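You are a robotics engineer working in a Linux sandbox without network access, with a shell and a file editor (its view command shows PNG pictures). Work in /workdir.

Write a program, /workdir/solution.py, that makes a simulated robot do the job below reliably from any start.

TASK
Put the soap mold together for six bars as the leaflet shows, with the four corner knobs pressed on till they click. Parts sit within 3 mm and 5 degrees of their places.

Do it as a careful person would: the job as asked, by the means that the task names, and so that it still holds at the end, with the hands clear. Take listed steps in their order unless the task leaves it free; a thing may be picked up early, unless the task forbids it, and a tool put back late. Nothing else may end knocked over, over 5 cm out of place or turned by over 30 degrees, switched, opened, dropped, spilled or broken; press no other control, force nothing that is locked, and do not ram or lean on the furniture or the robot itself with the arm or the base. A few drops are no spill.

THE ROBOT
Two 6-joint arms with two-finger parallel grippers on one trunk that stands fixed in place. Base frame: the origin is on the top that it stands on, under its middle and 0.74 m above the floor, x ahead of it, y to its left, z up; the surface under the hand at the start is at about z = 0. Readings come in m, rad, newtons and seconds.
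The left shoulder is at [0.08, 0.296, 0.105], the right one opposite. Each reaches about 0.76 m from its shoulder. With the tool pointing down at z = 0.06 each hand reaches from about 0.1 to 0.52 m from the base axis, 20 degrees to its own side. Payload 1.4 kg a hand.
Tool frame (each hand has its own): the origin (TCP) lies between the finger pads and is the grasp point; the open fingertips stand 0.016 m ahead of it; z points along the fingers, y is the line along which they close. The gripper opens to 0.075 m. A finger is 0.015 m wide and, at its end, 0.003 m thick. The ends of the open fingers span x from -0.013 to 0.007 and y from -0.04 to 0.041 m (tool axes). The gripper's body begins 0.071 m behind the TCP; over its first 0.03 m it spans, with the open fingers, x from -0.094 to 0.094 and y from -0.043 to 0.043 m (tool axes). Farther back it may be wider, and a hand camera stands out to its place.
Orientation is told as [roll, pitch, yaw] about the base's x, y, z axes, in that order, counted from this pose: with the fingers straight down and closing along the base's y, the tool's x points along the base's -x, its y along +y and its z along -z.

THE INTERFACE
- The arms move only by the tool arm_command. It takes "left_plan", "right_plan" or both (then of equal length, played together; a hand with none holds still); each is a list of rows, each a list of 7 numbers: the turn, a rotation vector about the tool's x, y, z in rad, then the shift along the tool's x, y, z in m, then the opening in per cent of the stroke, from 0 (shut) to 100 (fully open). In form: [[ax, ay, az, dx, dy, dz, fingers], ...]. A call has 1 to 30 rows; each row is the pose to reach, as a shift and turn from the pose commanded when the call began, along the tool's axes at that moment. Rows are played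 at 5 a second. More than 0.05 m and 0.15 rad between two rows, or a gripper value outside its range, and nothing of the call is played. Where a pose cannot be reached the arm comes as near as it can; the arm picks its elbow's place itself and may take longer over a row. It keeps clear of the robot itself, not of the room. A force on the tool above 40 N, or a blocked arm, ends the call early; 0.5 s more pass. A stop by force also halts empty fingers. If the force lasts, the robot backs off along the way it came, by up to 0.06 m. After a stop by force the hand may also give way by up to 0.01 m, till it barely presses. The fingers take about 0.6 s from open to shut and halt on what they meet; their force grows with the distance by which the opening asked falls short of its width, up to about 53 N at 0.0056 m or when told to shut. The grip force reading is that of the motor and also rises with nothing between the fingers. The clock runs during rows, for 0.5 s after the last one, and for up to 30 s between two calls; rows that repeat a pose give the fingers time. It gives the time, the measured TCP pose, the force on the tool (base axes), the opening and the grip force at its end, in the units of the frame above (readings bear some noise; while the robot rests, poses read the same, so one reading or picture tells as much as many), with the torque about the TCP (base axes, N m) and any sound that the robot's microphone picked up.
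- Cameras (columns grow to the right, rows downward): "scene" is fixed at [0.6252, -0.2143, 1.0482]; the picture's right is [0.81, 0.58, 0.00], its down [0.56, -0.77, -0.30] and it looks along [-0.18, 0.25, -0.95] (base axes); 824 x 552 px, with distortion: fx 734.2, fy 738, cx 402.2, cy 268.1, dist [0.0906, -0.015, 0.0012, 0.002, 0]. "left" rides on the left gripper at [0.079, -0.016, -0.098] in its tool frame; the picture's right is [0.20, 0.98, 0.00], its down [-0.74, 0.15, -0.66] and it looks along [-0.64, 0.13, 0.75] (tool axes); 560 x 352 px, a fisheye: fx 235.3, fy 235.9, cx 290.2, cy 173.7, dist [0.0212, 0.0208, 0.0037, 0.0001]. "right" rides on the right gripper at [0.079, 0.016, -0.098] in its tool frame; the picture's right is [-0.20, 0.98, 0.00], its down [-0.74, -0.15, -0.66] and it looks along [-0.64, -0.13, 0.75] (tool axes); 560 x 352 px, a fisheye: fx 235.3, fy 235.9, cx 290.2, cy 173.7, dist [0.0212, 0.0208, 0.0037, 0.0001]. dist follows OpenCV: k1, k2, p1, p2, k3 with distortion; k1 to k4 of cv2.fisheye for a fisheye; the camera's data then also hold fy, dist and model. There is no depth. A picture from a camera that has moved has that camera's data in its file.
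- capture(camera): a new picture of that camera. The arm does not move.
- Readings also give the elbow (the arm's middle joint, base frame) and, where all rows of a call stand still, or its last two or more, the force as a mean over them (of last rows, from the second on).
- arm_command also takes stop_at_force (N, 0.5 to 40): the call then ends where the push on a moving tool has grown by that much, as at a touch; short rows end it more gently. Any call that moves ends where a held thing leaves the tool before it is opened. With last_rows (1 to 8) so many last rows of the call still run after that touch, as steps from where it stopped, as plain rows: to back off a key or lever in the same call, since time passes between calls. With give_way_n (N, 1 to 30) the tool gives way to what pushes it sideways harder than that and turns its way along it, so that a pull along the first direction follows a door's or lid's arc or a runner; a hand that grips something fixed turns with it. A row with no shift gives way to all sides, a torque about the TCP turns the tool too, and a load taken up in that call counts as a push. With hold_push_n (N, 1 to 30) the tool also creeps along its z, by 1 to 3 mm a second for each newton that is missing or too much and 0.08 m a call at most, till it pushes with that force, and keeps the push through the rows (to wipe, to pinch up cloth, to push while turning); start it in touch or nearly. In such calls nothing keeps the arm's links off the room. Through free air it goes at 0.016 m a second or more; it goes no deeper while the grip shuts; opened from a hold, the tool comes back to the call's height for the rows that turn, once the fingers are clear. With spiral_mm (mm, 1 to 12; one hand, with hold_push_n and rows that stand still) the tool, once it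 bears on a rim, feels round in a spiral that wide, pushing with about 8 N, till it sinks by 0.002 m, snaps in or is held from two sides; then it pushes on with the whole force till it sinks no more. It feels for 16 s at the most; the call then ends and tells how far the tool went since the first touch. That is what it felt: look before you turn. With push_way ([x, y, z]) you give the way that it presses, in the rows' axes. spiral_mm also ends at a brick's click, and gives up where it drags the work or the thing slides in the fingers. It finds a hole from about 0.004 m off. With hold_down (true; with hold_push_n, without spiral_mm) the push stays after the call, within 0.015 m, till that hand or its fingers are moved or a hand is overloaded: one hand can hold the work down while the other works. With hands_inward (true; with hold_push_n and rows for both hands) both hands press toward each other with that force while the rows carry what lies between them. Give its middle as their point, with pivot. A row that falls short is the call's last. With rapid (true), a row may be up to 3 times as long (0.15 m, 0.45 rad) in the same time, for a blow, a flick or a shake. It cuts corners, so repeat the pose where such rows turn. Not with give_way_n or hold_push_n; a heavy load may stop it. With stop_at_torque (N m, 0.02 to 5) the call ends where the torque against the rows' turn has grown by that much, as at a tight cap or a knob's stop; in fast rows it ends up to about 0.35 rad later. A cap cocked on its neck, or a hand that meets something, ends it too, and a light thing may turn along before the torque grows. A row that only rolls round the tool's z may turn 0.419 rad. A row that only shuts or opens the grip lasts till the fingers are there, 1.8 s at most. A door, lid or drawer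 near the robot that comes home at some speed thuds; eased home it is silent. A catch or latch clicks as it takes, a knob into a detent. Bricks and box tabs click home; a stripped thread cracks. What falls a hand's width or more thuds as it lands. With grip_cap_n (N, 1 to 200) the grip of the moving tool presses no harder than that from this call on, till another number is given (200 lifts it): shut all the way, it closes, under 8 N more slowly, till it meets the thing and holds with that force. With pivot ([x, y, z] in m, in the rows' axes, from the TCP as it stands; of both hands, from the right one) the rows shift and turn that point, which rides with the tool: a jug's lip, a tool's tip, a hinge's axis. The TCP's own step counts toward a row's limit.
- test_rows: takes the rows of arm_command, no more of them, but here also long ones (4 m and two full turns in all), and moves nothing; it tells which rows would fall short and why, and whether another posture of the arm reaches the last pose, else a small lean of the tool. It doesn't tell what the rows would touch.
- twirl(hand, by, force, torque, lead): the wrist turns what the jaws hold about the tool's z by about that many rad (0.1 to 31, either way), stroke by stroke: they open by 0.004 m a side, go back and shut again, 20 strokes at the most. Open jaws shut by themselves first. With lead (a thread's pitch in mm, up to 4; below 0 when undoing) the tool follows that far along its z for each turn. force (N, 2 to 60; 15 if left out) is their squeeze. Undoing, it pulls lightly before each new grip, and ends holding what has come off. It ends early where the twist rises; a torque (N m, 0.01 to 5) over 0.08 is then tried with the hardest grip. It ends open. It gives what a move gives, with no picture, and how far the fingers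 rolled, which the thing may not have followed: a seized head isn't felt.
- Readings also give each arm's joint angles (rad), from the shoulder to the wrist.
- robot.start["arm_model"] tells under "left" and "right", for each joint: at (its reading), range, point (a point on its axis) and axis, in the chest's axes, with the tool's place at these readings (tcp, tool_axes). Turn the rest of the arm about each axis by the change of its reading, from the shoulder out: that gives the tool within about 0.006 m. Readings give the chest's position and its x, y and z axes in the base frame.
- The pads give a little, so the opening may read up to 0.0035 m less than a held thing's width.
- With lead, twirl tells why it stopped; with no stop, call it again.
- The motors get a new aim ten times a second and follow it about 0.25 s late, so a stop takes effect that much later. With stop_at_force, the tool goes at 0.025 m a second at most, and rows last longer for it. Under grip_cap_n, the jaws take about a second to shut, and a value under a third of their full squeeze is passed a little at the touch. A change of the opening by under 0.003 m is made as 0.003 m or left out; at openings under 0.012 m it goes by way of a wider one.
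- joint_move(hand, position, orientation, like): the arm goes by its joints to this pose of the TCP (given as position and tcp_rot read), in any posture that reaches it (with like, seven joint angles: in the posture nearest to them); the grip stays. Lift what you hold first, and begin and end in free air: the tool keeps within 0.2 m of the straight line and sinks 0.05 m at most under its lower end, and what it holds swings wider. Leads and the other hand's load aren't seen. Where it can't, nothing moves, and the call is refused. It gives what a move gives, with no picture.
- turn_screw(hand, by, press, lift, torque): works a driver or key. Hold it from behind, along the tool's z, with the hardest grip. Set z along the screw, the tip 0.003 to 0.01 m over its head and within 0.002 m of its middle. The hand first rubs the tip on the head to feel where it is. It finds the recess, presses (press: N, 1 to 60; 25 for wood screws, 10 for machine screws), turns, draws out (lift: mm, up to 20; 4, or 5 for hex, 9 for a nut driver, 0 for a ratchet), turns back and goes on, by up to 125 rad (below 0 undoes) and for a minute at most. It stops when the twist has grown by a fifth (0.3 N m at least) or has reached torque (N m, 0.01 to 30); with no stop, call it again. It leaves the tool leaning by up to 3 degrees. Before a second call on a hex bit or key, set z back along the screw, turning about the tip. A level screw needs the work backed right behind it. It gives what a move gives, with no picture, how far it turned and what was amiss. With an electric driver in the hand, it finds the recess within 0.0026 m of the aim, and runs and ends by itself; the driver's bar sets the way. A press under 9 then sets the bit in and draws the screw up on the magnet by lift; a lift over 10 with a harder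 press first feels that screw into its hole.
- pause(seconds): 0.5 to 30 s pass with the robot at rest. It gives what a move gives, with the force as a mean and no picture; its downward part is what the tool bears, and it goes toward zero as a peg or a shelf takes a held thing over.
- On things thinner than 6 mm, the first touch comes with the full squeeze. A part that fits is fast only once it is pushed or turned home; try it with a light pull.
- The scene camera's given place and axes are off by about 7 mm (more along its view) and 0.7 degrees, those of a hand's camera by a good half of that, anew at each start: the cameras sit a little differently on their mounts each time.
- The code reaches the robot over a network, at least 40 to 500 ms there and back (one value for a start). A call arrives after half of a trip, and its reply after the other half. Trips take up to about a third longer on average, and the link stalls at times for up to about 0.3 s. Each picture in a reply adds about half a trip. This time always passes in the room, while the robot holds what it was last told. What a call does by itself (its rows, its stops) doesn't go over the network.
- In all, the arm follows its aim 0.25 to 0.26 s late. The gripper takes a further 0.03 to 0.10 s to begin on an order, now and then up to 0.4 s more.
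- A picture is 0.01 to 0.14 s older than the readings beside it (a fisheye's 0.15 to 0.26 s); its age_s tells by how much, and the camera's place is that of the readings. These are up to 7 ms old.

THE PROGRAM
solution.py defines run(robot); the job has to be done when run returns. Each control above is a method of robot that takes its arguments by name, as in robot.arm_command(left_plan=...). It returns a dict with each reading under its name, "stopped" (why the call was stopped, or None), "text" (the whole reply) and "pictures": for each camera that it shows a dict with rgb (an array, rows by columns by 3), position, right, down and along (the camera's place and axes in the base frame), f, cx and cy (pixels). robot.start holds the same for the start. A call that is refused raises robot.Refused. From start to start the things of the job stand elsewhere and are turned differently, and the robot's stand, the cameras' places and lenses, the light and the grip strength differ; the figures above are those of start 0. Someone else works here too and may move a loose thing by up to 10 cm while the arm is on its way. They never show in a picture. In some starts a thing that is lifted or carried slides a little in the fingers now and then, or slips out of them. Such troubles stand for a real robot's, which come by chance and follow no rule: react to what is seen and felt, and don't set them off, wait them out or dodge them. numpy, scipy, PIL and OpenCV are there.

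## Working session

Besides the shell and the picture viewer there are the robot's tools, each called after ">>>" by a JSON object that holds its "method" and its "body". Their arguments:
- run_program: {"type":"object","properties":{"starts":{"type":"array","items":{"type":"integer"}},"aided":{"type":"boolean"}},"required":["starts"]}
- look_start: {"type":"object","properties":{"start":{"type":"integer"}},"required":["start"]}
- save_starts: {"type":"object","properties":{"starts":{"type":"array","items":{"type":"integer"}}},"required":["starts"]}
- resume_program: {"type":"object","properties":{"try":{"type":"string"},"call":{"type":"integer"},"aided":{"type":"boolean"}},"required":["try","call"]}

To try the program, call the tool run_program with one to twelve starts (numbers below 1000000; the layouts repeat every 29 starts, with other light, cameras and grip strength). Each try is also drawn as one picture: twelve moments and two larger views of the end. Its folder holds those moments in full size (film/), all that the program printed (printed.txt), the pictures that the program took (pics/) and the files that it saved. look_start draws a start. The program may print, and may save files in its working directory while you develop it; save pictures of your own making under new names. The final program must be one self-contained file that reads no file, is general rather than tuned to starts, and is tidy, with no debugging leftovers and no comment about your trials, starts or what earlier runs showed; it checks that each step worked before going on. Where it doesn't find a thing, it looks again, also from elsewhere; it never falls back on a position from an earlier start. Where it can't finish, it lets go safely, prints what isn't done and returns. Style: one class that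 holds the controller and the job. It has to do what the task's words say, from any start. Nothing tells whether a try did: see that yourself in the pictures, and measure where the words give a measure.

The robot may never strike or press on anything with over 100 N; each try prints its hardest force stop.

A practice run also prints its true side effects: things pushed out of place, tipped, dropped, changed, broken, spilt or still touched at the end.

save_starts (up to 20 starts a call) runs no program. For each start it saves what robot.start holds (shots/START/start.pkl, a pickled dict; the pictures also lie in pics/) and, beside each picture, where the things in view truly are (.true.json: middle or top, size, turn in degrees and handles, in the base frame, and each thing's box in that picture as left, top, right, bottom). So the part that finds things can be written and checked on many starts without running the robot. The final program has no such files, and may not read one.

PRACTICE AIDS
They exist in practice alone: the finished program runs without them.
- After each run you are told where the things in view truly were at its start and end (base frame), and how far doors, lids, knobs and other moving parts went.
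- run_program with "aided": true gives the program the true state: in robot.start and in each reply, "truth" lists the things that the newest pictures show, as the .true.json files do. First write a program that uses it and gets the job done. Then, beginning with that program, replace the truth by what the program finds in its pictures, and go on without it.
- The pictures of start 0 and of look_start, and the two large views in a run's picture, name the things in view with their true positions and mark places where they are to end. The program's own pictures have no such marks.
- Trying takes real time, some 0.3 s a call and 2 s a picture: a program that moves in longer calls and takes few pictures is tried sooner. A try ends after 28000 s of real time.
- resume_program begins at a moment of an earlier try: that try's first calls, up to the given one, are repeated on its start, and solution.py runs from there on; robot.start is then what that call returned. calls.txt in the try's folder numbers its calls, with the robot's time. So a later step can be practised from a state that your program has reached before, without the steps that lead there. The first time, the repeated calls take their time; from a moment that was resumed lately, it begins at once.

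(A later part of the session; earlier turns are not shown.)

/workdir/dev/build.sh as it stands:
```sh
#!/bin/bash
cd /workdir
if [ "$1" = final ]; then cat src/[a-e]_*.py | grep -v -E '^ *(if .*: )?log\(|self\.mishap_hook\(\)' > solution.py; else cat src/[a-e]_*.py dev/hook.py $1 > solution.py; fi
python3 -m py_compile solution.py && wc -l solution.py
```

View /tmp/a.png

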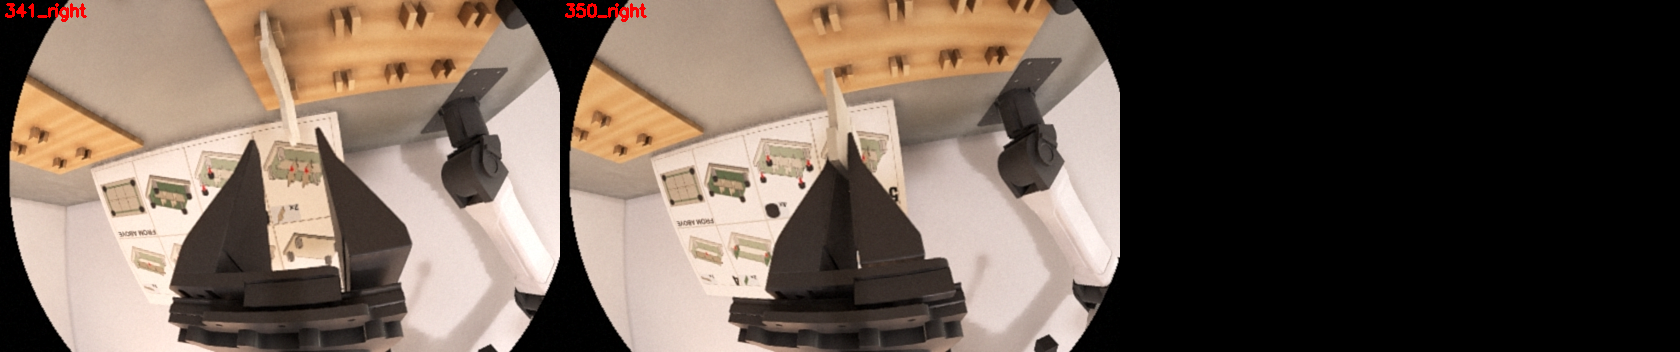

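View /tmp/b.png

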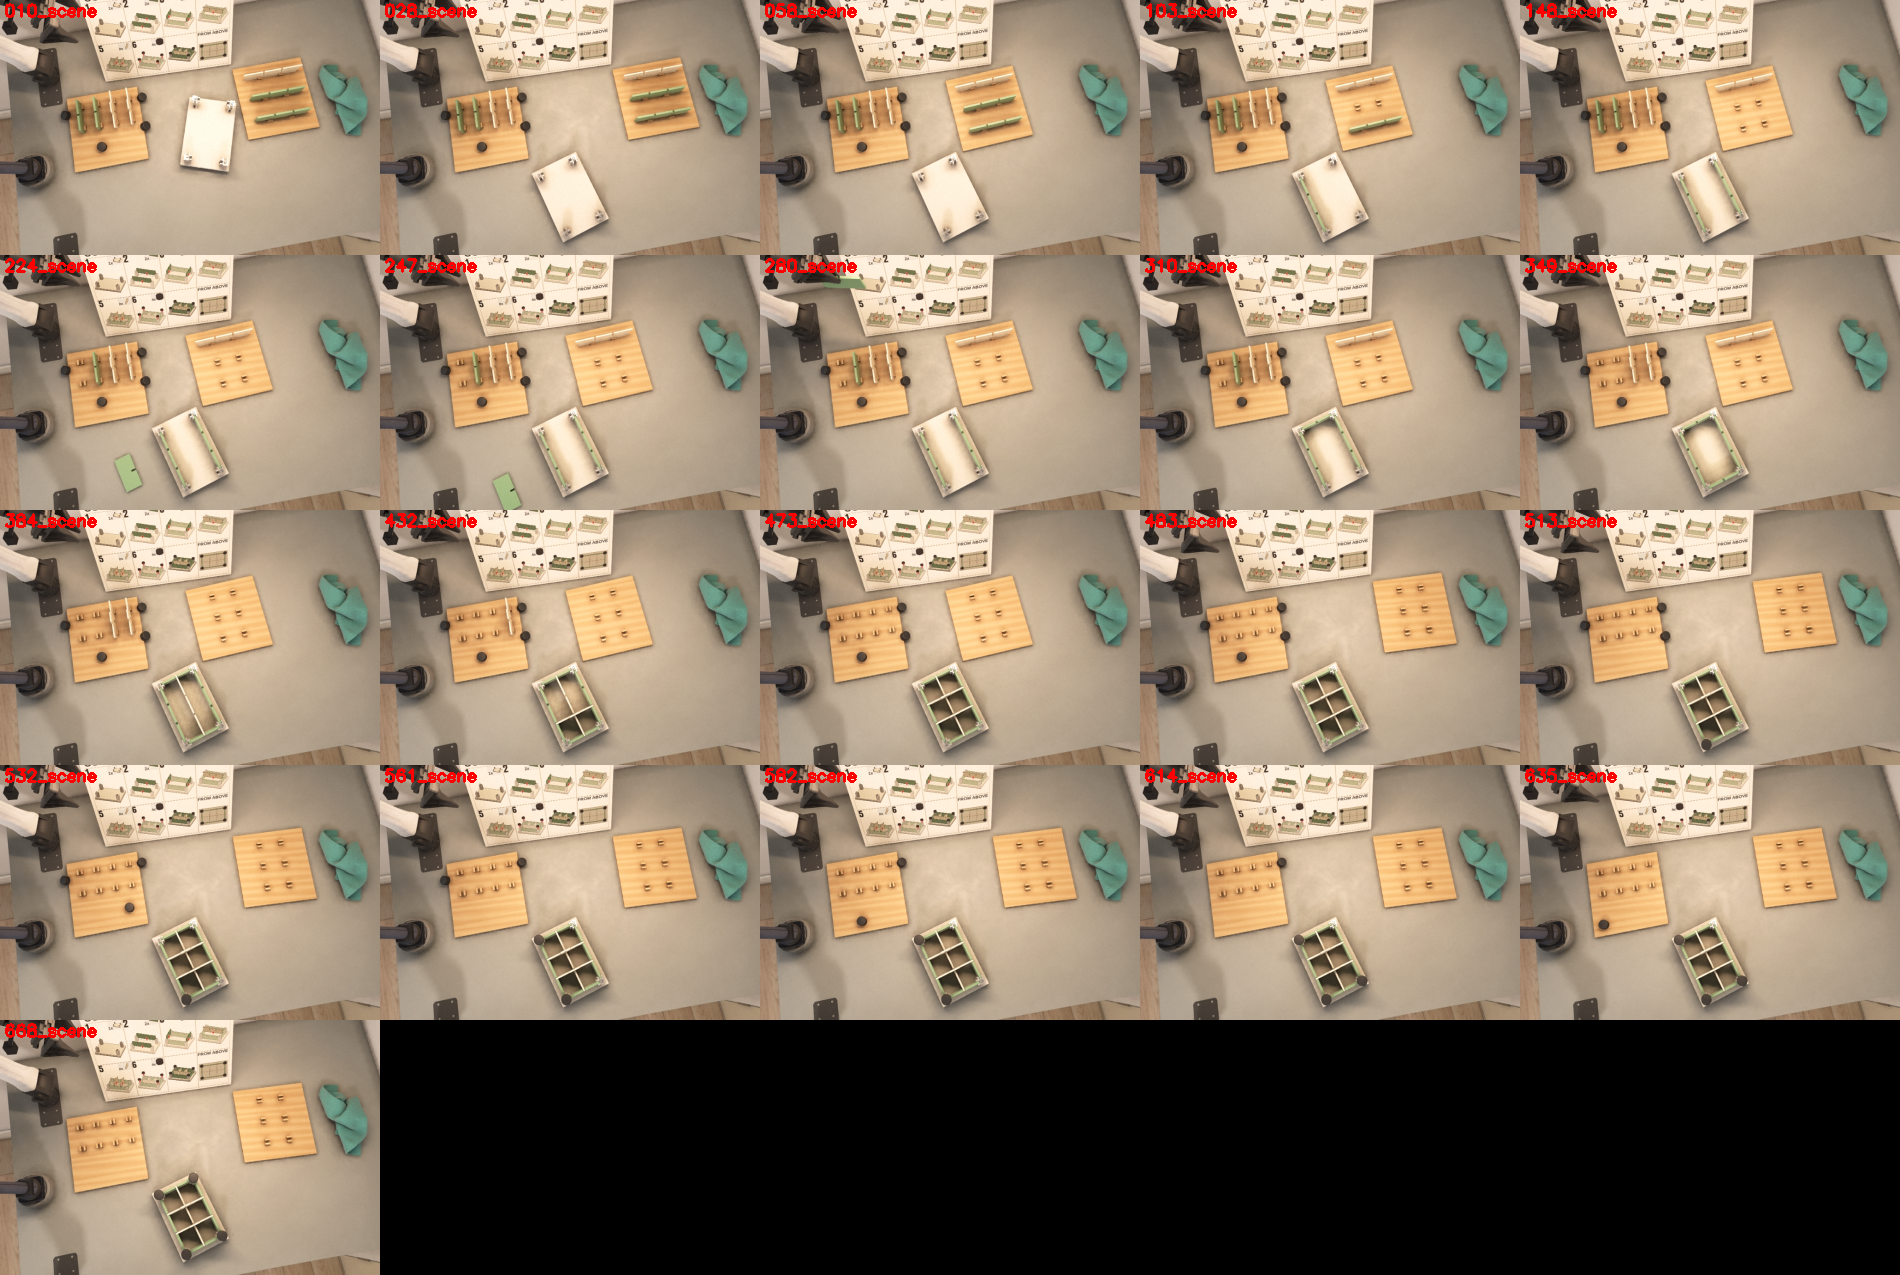

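```bash
cd /workdir/runs && cat > ../dev/tile.py <<'EOF'
import cv2,glob,numpy as np,sys
def tile(files,cols,size):
    ims=[]
    for x in files:
        im=cv2.resize(cv2.imread(x),size,interpolation=cv2.INTER_AREA);cv2.putText(im,x.split('/')[-1][:-4],(4,16),0,.55,(0,0,255),2);ims.append(im)
    while len(ims)%cols: ims.append(0*ims[0])
    return np.vstack([np.hstack(ims[i:i+cols]) for i in range(0,len(ims),cols)])
if __name__=='__main__':
    run,cam,a,b,cols,out=sys.argv[1:7]
    f=[x for x in sorted(glob.glob(f'/workdir/runs/{run}/pics/*_{cam}.png')) if int(a)<=int(x.split('/')[-1][:3])<=int(b)]
    w=1800//int(cols);cv2.imwrite(out,tile(f,int(cols),(w,w*352//560)));print(len(f))
EOF
python3 ../dev/tile.py 036_start410 '*' 149 250 6 /tmp/a.png; python3 ../dev/tile.py 036_start422 right 385 470 6 /tmp/b.png
```

```text
23
12
```

View /tmp/a.png

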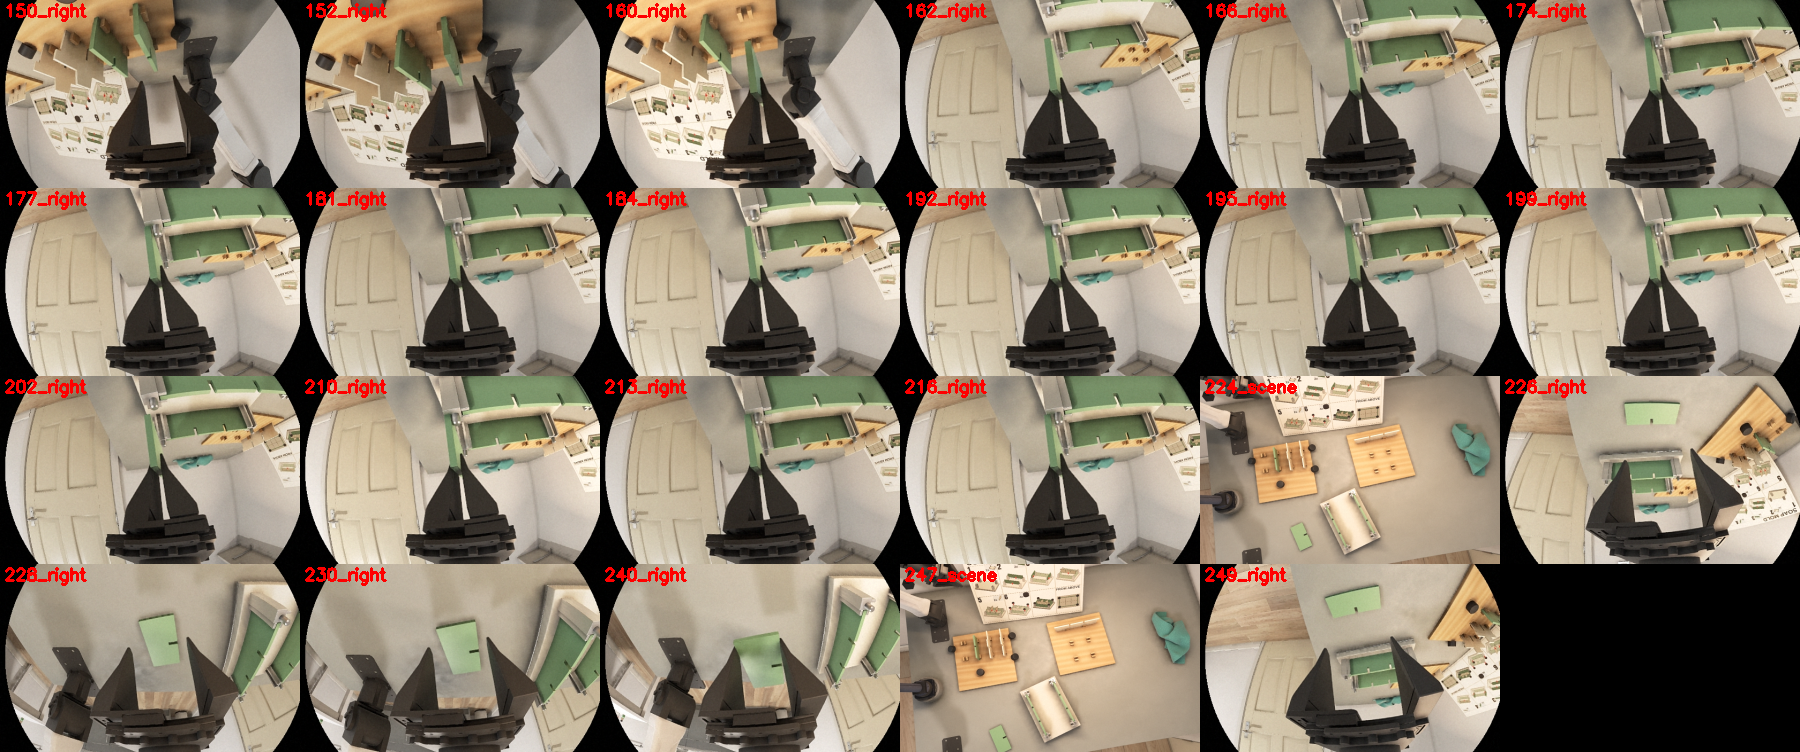

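View /tmp/b.png

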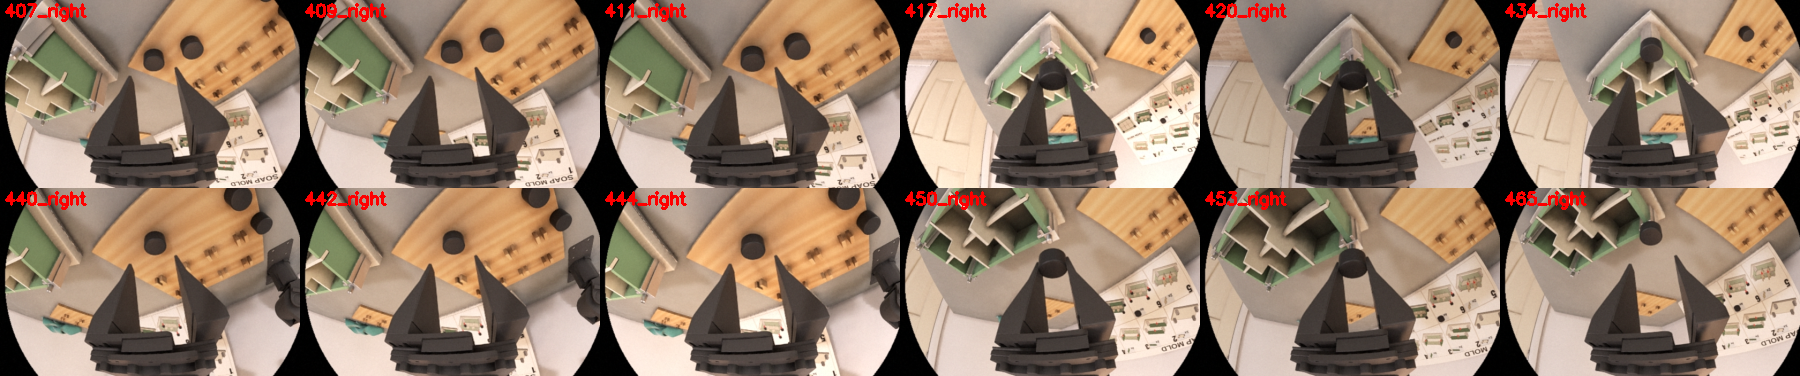

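```bash
cd /workdir && cp solution.py /tmp/final_036.py && dev/build.sh
```

```text
2324 solution.py
```

>>> {"method": "run_program", "body": {"starts": [410,426,436,439,443,445,450,455,456,458,459,462]}}

```text
start 410: the program ran to its end; ended at 1084 s after 487 calls; force stops 0; side effects: none; picture: runs/037_start410/film.png
truly, at the start (base frame, m): soap mold base middle [0.539, 0.015, 0.042], turned -109.0 degrees; long mold wall middle [0.775, 0.028, 0.035], turned 0.0 degrees; short mold wall middle [0.153, 0.138, 0.035], turned 90.0 degrees; cross divider middle [0.257, 0.138, 0.045], turned 90.0 degrees; long mold wall middle [0.775, 0.098, 0.035], turned 0.0 degrees; short mold wall middle [0.205, 0.138, 0.035], turned 90.0 degrees; cross divider middle [0.309, 0.138, 0.045], turned 90.0 degrees; long divider middle [0.775, 0.168, 0.035], turned 0.0 degrees; corner knob middle [0.347, 0.076, 0.016], turned -94.0 degrees; corner knob middle [0.35, 0.172, 0.014], turned 63.0 degrees; corner knob middle [0.203, 0.035, 0.019], turned -15.0 degrees; corner knob middle [0.103, 0.157, 0.015], turned -118.0 degrees; soap mold leaflet middle [0.455, 0.338, 0.133], turned -2.0 degrees; parts board middle [0.225, 0.093, 0.012], turned 0.0 degrees; parts board middle [0.775, 0.093, 0.012], turned 0.0 degrees
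truly, at the end (base frame, m): soap mold base middle [0.447, -0.158, 0.042], turned -73.0 degrees; long mold wall middle [0.501, -0.142, 0.047], turned -73.0 degrees; short mold wall middle [0.472, -0.244, 0.047], turned 17.0 degrees; cross divider middle [0.455, -0.186, 0.057], turned 17.0 degrees; long mold wall middle [0.393, -0.175, 0.047], turned -73.0 degrees; short mold wall middle [0.42, -0.071, 0.047], turned 17.0 degrees; cross divider middle [0.439, -0.131, 0.057], turned 17.0 degrees; long divider middle [0.447, -0.158, 0.047], turned -73.0 degrees; corner knob middle [0.367, -0.088, 0.081], turned -133.0 degrees; corner knob middle [0.474, -0.055, 0.081], turned -5.0 degrees; corner knob middle [0.419, -0.26, 0.081], turned -82.0 degrees; corner knob middle [0.526, -0.227, 0.081], turned 10.0 degrees; soap mold leaflet middle [0.455, 0.338, 0.133], turned -2.0 degrees; parts board middle [0.225, 0.093, 0.012], turned 0.0 degrees
The mold is put together.

start 426: the program ran to its end; ended at 1030 s after 501 calls; force stops 0; side effects: none; picture: runs/037_start426/film.png
truly, at the start (base frame, m): soap mold base middle [0.514, 0.101, 0.042], turned -170.0 degrees; long mold wall middle [0.784, 0.028, 0.035], turned -8.0 degrees; short mold wall middle [0.141, 0.15, 0.035], turned 81.0 degrees; cross divider middle [0.244, 0.133, 0.045], turned 81.0 degrees; long mold wall middle [0.793, 0.097, 0.035], turned -8.0 degrees; short mold wall middle [0.192, 0.141, 0.035], turned 81.0 degrees; cross divider middle [0.295, 0.125, 0.045], turned 81.0 degrees; long divider middle [0.802, 0.166, 0.035], turned -8.0 degrees; corner knob middle [0.124, 0.063, 0.019], turned -138.0 degrees; corner knob middle [0.175, 0.033, 0.019],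 turned -9.0 degrees; corner knob middle [0.112, 0.209, 0.019], turned -82.0 degrees; corner knob middle [0.348, 0.079, 0.009], turned -71.0 degrees; soap mold leaflet middle [0.5, 0.343, 0.133], turned 0.0 degrees; parts board middle [0.205, 0.094, 0.012], turned -9.0 degrees; parts board middle [0.792, 0.092, 0.012], turned -8.0 degrees
truly, at the end (base frame, m): soap mold base middle [0.344, -0.195, 0.042], turned 107.0 degrees; long mold wall middle [0.397, -0.179, 0.047], turned -73.0 degrees; short mold wall middle [0.369, -0.281, 0.047], turned 17.0 degrees; cross divider middle [0.334, -0.167, 0.057], turned 17.0 degrees; long mold wall middle [0.289, -0.21, 0.047], turned -73.0 degrees; short mold wall middle [0.317, -0.108, 0.047], turned 17.0 degrees; cross divider middle [0.352, -0.223, 0.057], turned 17.0 degrees; long divider middle [0.343, -0.195, 0.047], turned -73.0 degrees; corner knob middle [0.264, -0.125, 0.081], turned -167.0 degrees; corner knob middle [0.371, -0.092, 0.081], turned -42.0 degrees; corner knob middle [0.423, -0.265, 0.081], turned -162.0 degrees; corner knob middle [0.316, -0.297, 0.081], turned -119.0 degrees; soap mold leaflet middle [0.5, 0.343, 0.133], turned 0.0 degrees; parts board middle [0.204, 0.094, 0.012], turned -9.0 degrees
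The mold is put together.

start 436: the program ran to its end; ended at 802 s after 429 calls; force stops 0; side effects: none; picture: runs/037_start436/film.png
truly, at the start (base frame, m): soap mold base middle [0.506, 0.084, 0.042], turned -62.0 degrees; long mold wall middle [0.765, 0.02, 0.035], turned -3.0 degrees; short mold wall middle [0.153, 0.138, 0.035], turned 90.0 degrees; cross divider middle [0.257, 0.138, 0.045], turned 90.0 degrees; long mold wall middle [0.768, 0.09, 0.035], turned -3.0 degrees; short mold wall middle [0.205, 0.138, 0.035], turned 90.0 degrees; cross divider middle [0.309, 0.138, 0.045], turned 90.0 degrees; long divider middle [0.772, 0.16, 0.035], turned -3.0 degrees; corner knob middle [0.165, 0.222, 0.015], turned 2.0 degrees; corner knob middle [0.153, -0.011, 0.019], turned -68.0 degrees; corner knob middle [0.337, 0.031, 0.019], turned -60.0 degrees; corner knob middle [0.191, 0.05, 0.019], turned -138.0 degrees; soap mold leaflet middle [0.47, 0.344, 0.133], turned 0.0 degrees; parts board middle [0.225, 0.093, 0.012], turned 0.0 degrees; parts board middle [0.768, 0.085, 0.012], turned -3.0 degrees
truly, at the end (base frame, m): soap mold base middle [0.444, -0.196, 0.042], turned -59.0 degrees; long mold wall middle [0.492, -0.167, 0.047], turned -59.0 degrees; short mold wall middle [0.397, -0.119, 0.047], turned 31.0 degrees; cross divider middle [0.428, -0.171, 0.057], turned 31.0 degrees; long mold wall middle [0.395, -0.225, 0.047], turned -59.0 degrees; short mold wall middle [0.491, -0.273, 0.047], turned 32.0 degrees; cross divider middle [0.459, -0.221, 0.057], turned 31.0 degrees; long divider middle [0.444, -0.196, 0.047], turned -58.0 degrees; corner knob middle [0.539, -0.244, 0.081], turned 169.0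 degrees; corner knob middle [0.35, -0.148, 0.081], turned -116.0 degrees; corner knob middle [0.445, -0.09, 0.081], turned -95.0 degrees; corner knob middle [0.443, -0.302, 0.081], turned 156.0 degrees; soap mold leaflet middle [0.47, 0.344, 0.133], turned 0.0 degrees; parts board middle [0.223, 0.092, 0.012], turned -1.0 degrees
The mold is put together.

start 439: the program ran to its end; ended at 628 s after 273 calls; force stops 0; side effects: none; picture: runs/037_start439/film.png
truly, at the start (base frame, m): soap mold base middle [0.539, 0.015, 0.042], turned -109.0 degrees; long mold wall middle [0.775, 0.028, 0.035], turned 0.0 degrees; short mold wall middle [0.153, 0.138, 0.035], turned 90.0 degrees; cross divider middle [0.257, 0.138, 0.045], turned 90.0 degrees; long mold wall middle [0.775, 0.098, 0.035], turned 0.0 degrees; short mold wall middle [0.205, 0.138, 0.035], turned 90.0 degrees; cross divider middle [0.309, 0.138, 0.045], turned 90.0 degrees; long divider middle [0.775, 0.168, 0.035], turned 0.0 degrees; corner knob middle [0.347, 0.076, 0.016], turned -94.0 degrees; corner knob middle [0.35, 0.172, 0.014], turned 63.0 degrees; corner knob middle [0.203, 0.035, 0.019], turned -15.0 degrees; corner knob middle [0.103, 0.157, 0.015], turned -118.0 degrees; soap mold leaflet middle [0.455, 0.338, 0.133], turned -2.0 degrees; parts board middle [0.225, 0.093, 0.012], turned 0.0 degrees; parts board middle [0.775, 0.093, 0.012], turned 0.0 degrees
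truly, at the end (base frame, m): soap mold base middle [0.391, -0.18, 0.042], turned -35.0 degrees; long mold wall middle [0.359, -0.226, 0.047], turned -35.0 degrees; short mold wall middle [0.317, -0.129, 0.047], turned 56.0 degrees; cross divider middle [0.245, 0.127, 0.045], turned 83.0 degrees; long mold wall middle [0.422, -0.134, 0.047], turned -35.0 degrees; short mold wall middle [0.465, -0.232, 0.047], turned 56.0 degrees; cross divider middle [0.296, 0.122, 0.045], turned 83.0 degrees; long divider middle [0.584, 0.112, 0.019], turned -5.0 degrees; corner knob middle [0.347, 0.068, 0.009], turned -83.0 degrees; corner knob middle [0.349, 0.168, 0.013], turned 69.0 degrees; corner knob middle [0.18, 0.031, 0.019], turned -22.0 degrees; corner knob middle [0.089, 0.161, 0.014], turned -98.0 degrees; soap mold leaflet middle [0.455, 0.338, 0.133], turned -2.0 degrees; parts board middle [0.207, 0.086, 0.012], turned -8.0 degrees
Gave up, as the long divider 2 cannot be found. Not done: a long divider is not in place, a cross divider is not in place, a cross divider is not in place, a knob is not in place, a knob is not in place, a knob is not in place, a knob is not in place, the long board is not back in its place.

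start 443: the program ran to its end; ended at 788 s after 460 calls; force stops 0; side effects: none; picture: runs/037_start443/film.png
truly, at the start (base frame, m): soap mold base middle [0.501, 0.086, 0.042], turned 145.0 degrees; long mold wall middle [0.773, 0.027, 0.035], turned 2.0 degrees; short mold wall middle [0.151, 0.151, 0.035], turned 86.0 degrees; cross divider middle [0.255, 0.143, 0.045], turned 86.0 degrees; long mold wall middle [0.771, 0.097, 0.035], turned 2.0 degrees; short mold wall middle [0.203, 0.147, 0.035], turned 86.0 degrees; cross divider middle [0.306, 0.139, 0.045], turned 86.0 degrees; long divider middle [0.769, 0.167, 0.035], turned 2.0 degrees; corner knob middle [0.111, 0.184, 0.019], turned -99.0 degrees; corner knob middle [0.111, 0.126, 0.019], turned 156.0 degrees; corner knob middle [0.199, 0.062, 0.019], turned -160.0 degrees; corner knob middle [0.124, 0.053, 0.019], turned 152.0 degrees; soap mold leaflet middle [0.521, 0.349, 0.133], turned 0.0 degrees; parts board middle [0.219, 0.101, 0.012], turned -4.0 degrees; parts board middle [0.771, 0.092, 0.012], turned 2.0 degrees
truly, at the end (base frame, m): soap mold base middle [0.356, -0.186, 0.042], turned 101.0 degrees; long mold wall middle [0.412, -0.175, 0.047], turned -79.0 degrees; short mold wall middle [0.338, -0.098, 0.047], turned 11.0 degrees; cross divider middle [0.351, -0.158, 0.057], turned 11.0 degrees; long mold wall middle [0.301, -0.198, 0.047], turned -79.0 degrees; short mold wall middle [0.374, -0.275, 0.047], turned 11.0 degrees; cross divider middle [0.363, -0.215, 0.057], turned 11.0 degrees; long divider middle [0.357, -0.186, 0.047], turned -79.0 degrees; corner knob middle [0.394, -0.087, 0.081], turned 128.0 degrees; corner knob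 middle [0.429, -0.264, 0.081], turned 78.0 degrees; corner knob middle [0.319, -0.285, 0.081], turned 140.0 degrees; corner knob middle [0.284, -0.109, 0.081], turned 115.0 degrees; parts board middle [0.218, 0.101, 0.012], turned -4.0 degrees; soap mold leaflet middle [0.521, 0.349, 0.133], turned 0.0 degrees
The mold is put together.

start 445: the program ran to its end; ended at 1051 s after 509 calls; force stops 0; side effects: none; picture: runs/037_start445/film.png
truly, at the start (base frame, m): soap mold base middle [0.506, -0.011, 0.042], turned 168.0 degrees; long mold wall middle [0.767, 0.018, 0.035], turned -3.0 degrees; short mold wall middle [0.153, 0.138, 0.035], turned 90.0 degrees; cross divider middle [0.257, 0.138, 0.045], turned 90.0 degrees; long mold wall middle [0.771, 0.088, 0.035], turned -3.0 degrees; short mold wall middle [0.205, 0.138, 0.035], turned 90.0 degrees; cross divider middle [0.309, 0.138, 0.045], turned 90.0 degrees; long divider middle [0.775, 0.158, 0.035], turned -3.0 degrees; corner knob middle [0.101, 0.002, 0.014], turned 13.0 degrees; corner knob middle [0.35, 0.184, 0.014], turned 43.0 degrees; corner knob middle [0.137, 0.22, 0.015], turned 87.0 degrees; corner knob middle [0.331, -0.011, 0.019], turned 58.0 degrees; soap mold leaflet middle [0.395, 0.349, 0.133], turned -1.0 degrees; parts board middle [0.225, 0.093, 0.012], turned 0.0 degrees; parts board middle [0.771, 0.083, 0.012], turned -3.0 degrees
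truly, at the end (base frame, m): soap mold base middle [0.459, -0.162, 0.042], turned 112.0 degrees; long mold wall middle [0.511, -0.141, 0.047], turned -68.0 degrees; short mold wall middle [0.425, -0.078, 0.047], turned 22.0 degrees; cross divider middle [0.448, -0.135, 0.057], turned 21.0 degrees; long mold wall middle [0.406, -0.182, 0.047], turned -68.0 degrees; short mold wall middle [0.492, -0.245, 0.047], turned 22.0 degrees; cross divider middle [0.47, -0.188, 0.057], turned 21.0 degrees; long divider middle [0.459, -0.162, 0.047], turned -68.0 degrees; corner knob middle [0.544, -0.225, 0.081], turned -51.0 degrees; corner knob middle [0.44, -0.266, 0.081], turned -5.0 degrees; corner knob middle [0.478, -0.058, 0.081], turned -76.0 degrees; corner knob middle [0.374, -0.099, 0.081], turned 46.0 degrees; soap mold leaflet middle [0.395, 0.349, 0.133], turned -1.0 degrees; parts board middle [0.224, 0.093, 0.012], turned 0.0 degrees
The mold is put together.

start 450: the program ran to its end; ended at 777 s after 438 calls; force stops 0; side effects: none; picture: runs/037_start450/film.png
truly, at the start (base frame, m): soap mold base middle [0.493, 0.009, 0.042], turned -179.0 degrees; long mold wall middle [0.761, 0.032, 0.035], turned -4.0 degrees; short mold wall middle [0.153, 0.138, 0.035], turned 90.0 degrees; cross divider middle [0.257, 0.138, 0.045], turned 90.0 degrees; long mold wall middle [0.766, 0.102, 0.035], turned -4.0 degrees; short mold wall middle [0.205, 0.138, 0.035], turned 90.0 degrees; cross divider middle [0.309, 0.138, 0.045], turned 90.0 degrees; long divider middle [0.77, 0.171, 0.035], turned -4.0 degrees; corner knob middle [0.121, 0.054, 0.019], turned 92.0 degrees; corner knob middle [0.205, 0.028, 0.019], turned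 0.0 degrees; corner knob middle [0.257, 0.028, 0.019], turned 0.0 degrees; corner knob middle [0.309, 0.028, 0.019], turned 0.0 degrees; soap mold leaflet middle [0.405, 0.346, 0.133], turned 2.0 degrees; parts board middle [0.225, 0.093, 0.012], turned 0.0 degrees; parts board middle [0.765, 0.097, 0.012], turned -4.0 degrees
truly, at the end (base frame, m): soap mold base middle [0.462, -0.175, 0.042], turned 118.0 degrees; long mold wall middle [0.511, -0.148, 0.047], turned -62.0 degrees; short mold wall middle [0.42, -0.094, 0.047], turned 28.0 degrees; cross divider middle [0.448, -0.149, 0.057], turned 28.0 degrees; long mold wall middle [0.411, -0.201, 0.047], turned -62.0 degrees; short mold wall middle [0.503, -0.254, 0.047], turned 28.0 degrees; cross divider middle [0.475, -0.2, 0.057], turned 28.0 degrees; long divider middle [0.461, -0.175, 0.047], turned -62.0 degrees; corner knob middle [0.37, -0.121, 0.081], turned 41.0 degrees; corner knob middle [0.454, -0.28, 0.081], turned -70.0 degrees; corner knob middle [0.469, -0.069, 0.081], turned -30.0 degrees; corner knob middle [0.553, -0.228, 0.081], turned -40.0 degrees; soap mold leaflet middle [0.405, 0.346, 0.133], turned 2.0 degrees; parts board middle [0.225, 0.093, 0.012], turned 0.0 degrees
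The mold is put together.

start 455: the program ran to its end; ended at 396 s after 136 calls; force stops 0; side effects: none; picture: runs/037_start455/film.png
truly, at the start (base frame, m): soap mold base middle [0.514, 0.101, 0.042], turned -170.0 degrees; long mold wall middle [0.784, 0.028, 0.035], turned -8.0 degrees; short mold wall middle [0.141, 0.15, 0.035], turned 81.0 degrees; cross divider middle [0.244, 0.133, 0.045], turned 81.0 degrees; long mold wall middle [0.793, 0.097, 0.035], turned -8.0 degrees; short mold wall middle [0.192, 0.141, 0.035], turned 81.0 degrees; cross divider middle [0.295, 0.125, 0.045], turned 81.0 degrees; long divider middle [0.802, 0.166, 0.035], turned -8.0 degrees; corner knob middle [0.124, 0.063, 0.019], turned -138.0 degrees; corner knob middle [0.175, 0.033, 0.019], turned -9.0 degrees; corner knob middle [0.112, 0.209, 0.019], turned -82.0 degrees; corner knob middle [0.348, 0.079, 0.009], turned -71.0 degrees; soap mold leaflet middle [0.5, 0.343, 0.133], turned 0.0 degrees; parts board middle [0.205, 0.094, 0.012], turned -9.0 degrees; parts board middle [0.792, 0.092, 0.012], turned -8.0 degrees
truly, at the end (base frame, m): soap mold base middle [0.514, 0.101, 0.042], turned -170.0 degrees; long mold wall middle [0.784, 0.028, 0.035], turned -8.0 degrees; short mold wall middle [0.141, 0.15, 0.035], turned 81.0 degrees; cross divider middle [0.244, 0.133, 0.045], turned 81.0 degrees; long mold wall middle [0.793, 0.097, 0.035], turned -8.0 degrees; short mold wall middle [0.192, 0.141, 0.035], turned 81.0 degrees; cross divider middle [0.295, 0.125, 0.045], turned 81.0 degrees; long divider middle [0.802, 0.166, 0.035], turned -8.0 degrees; corner knob middle [0.124, 0.063, 0.019], turned -138.0 degrees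; corner knob middle [0.175, 0.033, 0.019], turned -9.0 degrees; corner knob middle [0.112, 0.209, 0.019], turned -82.0 degrees; corner knob middle [0.348, 0.079, 0.009], turned -71.0 degrees; soap mold leaflet middle [0.5, 0.343, 0.133], turned 0.0 degrees; parts board middle [0.205, 0.094, 0.012], turned -9.0 degrees
Gave up, as the base is not where it was expected. Not done: a long wall is not in place, a long wall is not in place, a short wall is not in place, a short wall is not in place, a long divider is not in place, a cross divider is not in place, a cross divider is not in place, a knob is not in place, a knob is not in place, a knob is not in place, a knob is not in place.

start 456: the program ran to its end; ended at 1137 s after 512 calls; force stops 0; side effects: none; picture: runs/037_start456/film.png
truly, at the start (base frame, m): soap mold base middle [0.503, 0.062, 0.042], turned 57.0 degrees; long mold wall middle [0.762, 0.024, 0.035], turned -8.0 degrees; short mold wall middle [0.17, 0.137, 0.035], turned 92.0 degrees; cross divider middle [0.274, 0.14, 0.045], turned 92.0 degrees; long mold wall middle [0.772, 0.093, 0.035], turned -8.0 degrees; short mold wall middle [0.222, 0.138, 0.035], turned 92.0 degrees; cross divider middle [0.326, 0.142, 0.045], turned 92.0 degrees; long divider middle [0.781, 0.162, 0.035], turned -8.0 degrees; corner knob middle [0.218, 0.045, 0.019], turned -80.0 degrees; corner knob middle [0.118, 0.215, 0.014], turned -67.0 degrees; corner knob middle [0.123, 0.016, 0.015], turned 121.0 degrees; corner knob middle [0.33, 0.032, 0.019], turned 2.0 degrees; parts board middle [0.243, 0.094, 0.012], turned 2.0 degrees; soap mold leaflet middle [0.489, 0.341, 0.133], turned 0.0 degrees
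truly, at the end (base frame, m): soap mold base middle [0.412, -0.166, 0.042], turned 114.0 degrees; long mold wall middle [0.464, -0.143, 0.047], turned -66.0 degrees; short mold wall middle [0.376, -0.083, 0.047], turned 24.0 degrees; cross divider middle [0.424, -0.192, 0.057], turned 23.0 degrees; long mold wall middle [0.36, -0.188, 0.047], turned -66.0 degrees; short mold wall middle [0.448, -0.248, 0.047], turned 24.0 degrees; cross divider middle [0.401, -0.138, 0.057], turned 24.0 degrees; long divider middle [0.412, -0.165, 0.047], turned -66.0 degrees; corner knob middle [0.397, -0.271, 0.081], turned -141.0 degrees; corner knob middle [0.5, -0.226, 0.081], turned 88.0 degrees; corner knob middle [0.427, -0.061, 0.081], turned -116.0 degrees; corner knob middle [0.325, -0.106, 0.081], turned -23.0 degrees; soap mold leaflet middle [0.489, 0.341, 0.133], turned 0.0 degrees; parts board middle [0.235, 0.09, 0.012], turned -1.0 degrees
The mold is put together.

start 458: the program ran to its end; ended at 850 s after 413 calls; force stops 0; side effects: none; picture: runs/037_start458/film.png
truly, at the start (base frame, m): soap mold base middle [0.492, 0.102, 0.042], turned -13.0 degrees; long mold wall middle [0.762, 0.028, 0.035], turned 5.0 degrees; short mold wall middle [0.153, 0.138, 0.035], turned 90.0 degrees; cross divider middle [0.257, 0.138, 0.045], turned 90.0 degrees; long mold wall middle [0.756, 0.097, 0.035], turned 5.0 degrees; short mold wall middle [0.205, 0.138, 0.035], turned 90.0 degrees; cross divider middle [0.309, 0.138, 0.045], turned 90.0 degrees; long divider middle [0.75, 0.167, 0.035], turned 5.0 degrees; corner knob middle [0.13, 0.003, 0.019], turned 109.0 degrees; corner knob middle [0.205, 0.028, 0.019], turned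 0.0 degrees; corner knob middle [0.113, 0.085, 0.019], turned 24.0 degrees; corner knob middle [0.309, 0.028, 0.019], turned 0.0 degrees; soap mold leaflet middle [0.501, 0.345, 0.133], turned -1.0 degrees; parts board middle [0.225, 0.093, 0.012], turned 0.0 degrees; parts board middle [0.756, 0.092, 0.012], turned 5.0 degrees
truly, at the end (base frame, m): soap mold base middle [0.425, -0.12, 0.042], turned -33.0 degrees; long mold wall middle [0.394, -0.168, 0.047], turned -33.0 degrees; short mold wall middle [0.348, -0.071, 0.047], turned 57.0 degrees; cross divider middle [0.399, -0.105, 0.057], turned 57.0 degrees; long mold wall middle [0.455, -0.074, 0.047], turned -33.0 degrees; short mold wall middle [0.501, -0.169, 0.047], turned 57.0 degrees; cross divider middle [0.449, -0.137, 0.057], turned 57.0 degrees; long divider middle [0.425, -0.121, 0.047], turned -33.0 degrees; corner knob middle [0.319, -0.119, 0.081], turned 56.0 degrees; corner knob middle [0.379, -0.024, 0.081], turned -29.0 degrees; corner knob middle [0.47, -0.216, 0.081], turned -54.0 degrees; corner knob middle [0.531, -0.122, 0.081], turned -37.0 degrees; soap mold leaflet middle [0.501, 0.345, 0.133], turned -1.0 degrees; parts board middle [0.224, 0.093, 0.012], turned 0.0 degrees
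The mold is put together.

start 459: the program ran to its end; ended at 823 s after 502 calls; force stops 0; side effects: none; picture: runs/037_start459/film.png
truly, at the start (base frame, m): soap mold base middle [0.497, 0.051, 0.042], turned -14.0 degrees; long mold wall middle [0.781, 0.019, 0.035], turned -1.0 degrees; short mold wall middle [0.153, 0.138, 0.035], turned 90.0 degrees; cross divider middle [0.257, 0.138, 0.045], turned 90.0 degrees; long mold wall middle [0.783, 0.089, 0.035], turned -1.0 degrees; short mold wall middle [0.205, 0.138, 0.035], turned 90.0 degrees; cross divider middle [0.309, 0.138, 0.045], turned 90.0 degrees; long divider middle [0.784, 0.159, 0.035], turned -1.0 degrees; corner knob middle [0.121, 0.023, 0.019], turned 162.0 degrees; corner knob middle [0.101, 0.171, 0.014], turned -155.0 degrees; corner knob middle [0.285, 0.041, 0.019], turned 0.0 degrees; corner knob middle [0.329, -0.011, 0.019], turned -119.0 degrees; soap mold leaflet middle [0.524, 0.344, 0.133], turned -2.0 degrees; parts board middle [0.225, 0.093, 0.012], turned 0.0 degrees; parts board middle [0.783, 0.084, 0.012], turned -1.0 degrees
truly, at the end (base frame, m): soap mold base middle [0.473, -0.175, 0.042], turned -66.0 degrees; long mold wall middle [0.525, -0.153, 0.047], turned -67.0 degrees; short mold wall middle [0.436, -0.092, 0.047], turned 24.0 degrees; cross divider middle [0.461, -0.15, 0.057], turned 23.0 degrees; long mold wall middle [0.421, -0.198, 0.047], turned -66.0 degrees; short mold wall middle [0.51, -0.258, 0.047], turned 24.0 degrees; cross divider middle [0.485, -0.203, 0.057], turned 23.0 degrees; long divider middle [0.473, -0.176, 0.047], turned -66.0 degrees; corner knob middle [0.386, -0.115, 0.081], turned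 111.0 degrees; corner knob middle [0.56, -0.235, 0.081], turned -141.0 degrees; corner knob middle [0.488, -0.07, 0.081], turned -39.0 degrees; corner knob middle [0.458, -0.28, 0.081], turned -164.0 degrees; parts board middle [0.223, 0.093, 0.012], turned 0.0 degrees; soap mold leaflet middle [0.524, 0.344, 0.133], turned -2.0 degrees
The mold is put together.

start 462: the program ran to its end; ended at 884 s after 474 calls; force stops 0; side effects: none; picture: runs/037_start462/film.png
truly, at the start (base frame, m): soap mold base middle [0.504, 0.017, 0.042], turned -111.0 degrees; long mold wall middle [0.769, 0.04, 0.035], turned 3.0 degrees; short mold wall middle [0.153, 0.138, 0.035], turned 90.0 degrees; cross divider middle [0.257, 0.138, 0.045], turned 90.0 degrees; long mold wall middle [0.765, 0.11, 0.035], turned 3.0 degrees; short mold wall middle [0.205, 0.138, 0.035], turned 90.0 degrees; cross divider middle [0.309, 0.138, 0.045], turned 90.0 degrees; long divider middle [0.762, 0.18, 0.035], turned 3.0 degrees; corner knob middle [0.206, 0.223, 0.014], turned 171.0 degrees; corner knob middle [0.125, 0.012, 0.019], turned 84.0 degrees; corner knob middle [0.102, 0.1, 0.015], turned 71.0 degrees; corner knob middle [0.333, 0.012, 0.019], turned 150.0 degrees; soap mold leaflet middle [0.516, 0.349, 0.133], turned -1.0 degrees; parts board middle [0.225, 0.093, 0.012], turned 0.0 degrees; parts board middle [0.766, 0.105, 0.012], turned 3.0 degrees
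truly, at the end (base frame, m): soap mold base middle [0.43, -0.165, 0.042], turned -36.0 degrees; long mold wall middle [0.397, -0.21, 0.047], turned -36.0 degrees; short mold wall middle [0.357, -0.111, 0.047], turned 54.0 degrees; cross divider middle [0.408, -0.148, 0.057], turned 54.0 degrees; long mold wall middle [0.464, -0.12, 0.047], turned -36.0 degrees; short mold wall middle [0.503, -0.218, 0.047], turned 54.0 degrees; cross divider middle [0.453, -0.183, 0.057], turned 54.0 degrees; long divider middle [0.43, -0.165, 0.047], turned -36.0 degrees; corner knob middle [0.535, -0.173, 0.081], turned 61.0 degrees; corner knob middle [0.324, -0.156, 0.081], turned 28.0 degrees; corner knob middle [0.469, -0.263, 0.081], turned 19.0 degrees; corner knob middle [0.39, -0.066, 0.081], turned 141.0 degrees; parts board middle [0.225, 0.093, 0.012], turned 0.0 degrees; soap mold leaflet middle [0.516, 0.349, 0.133], turned -1.0 degrees
The mold is put together.
```

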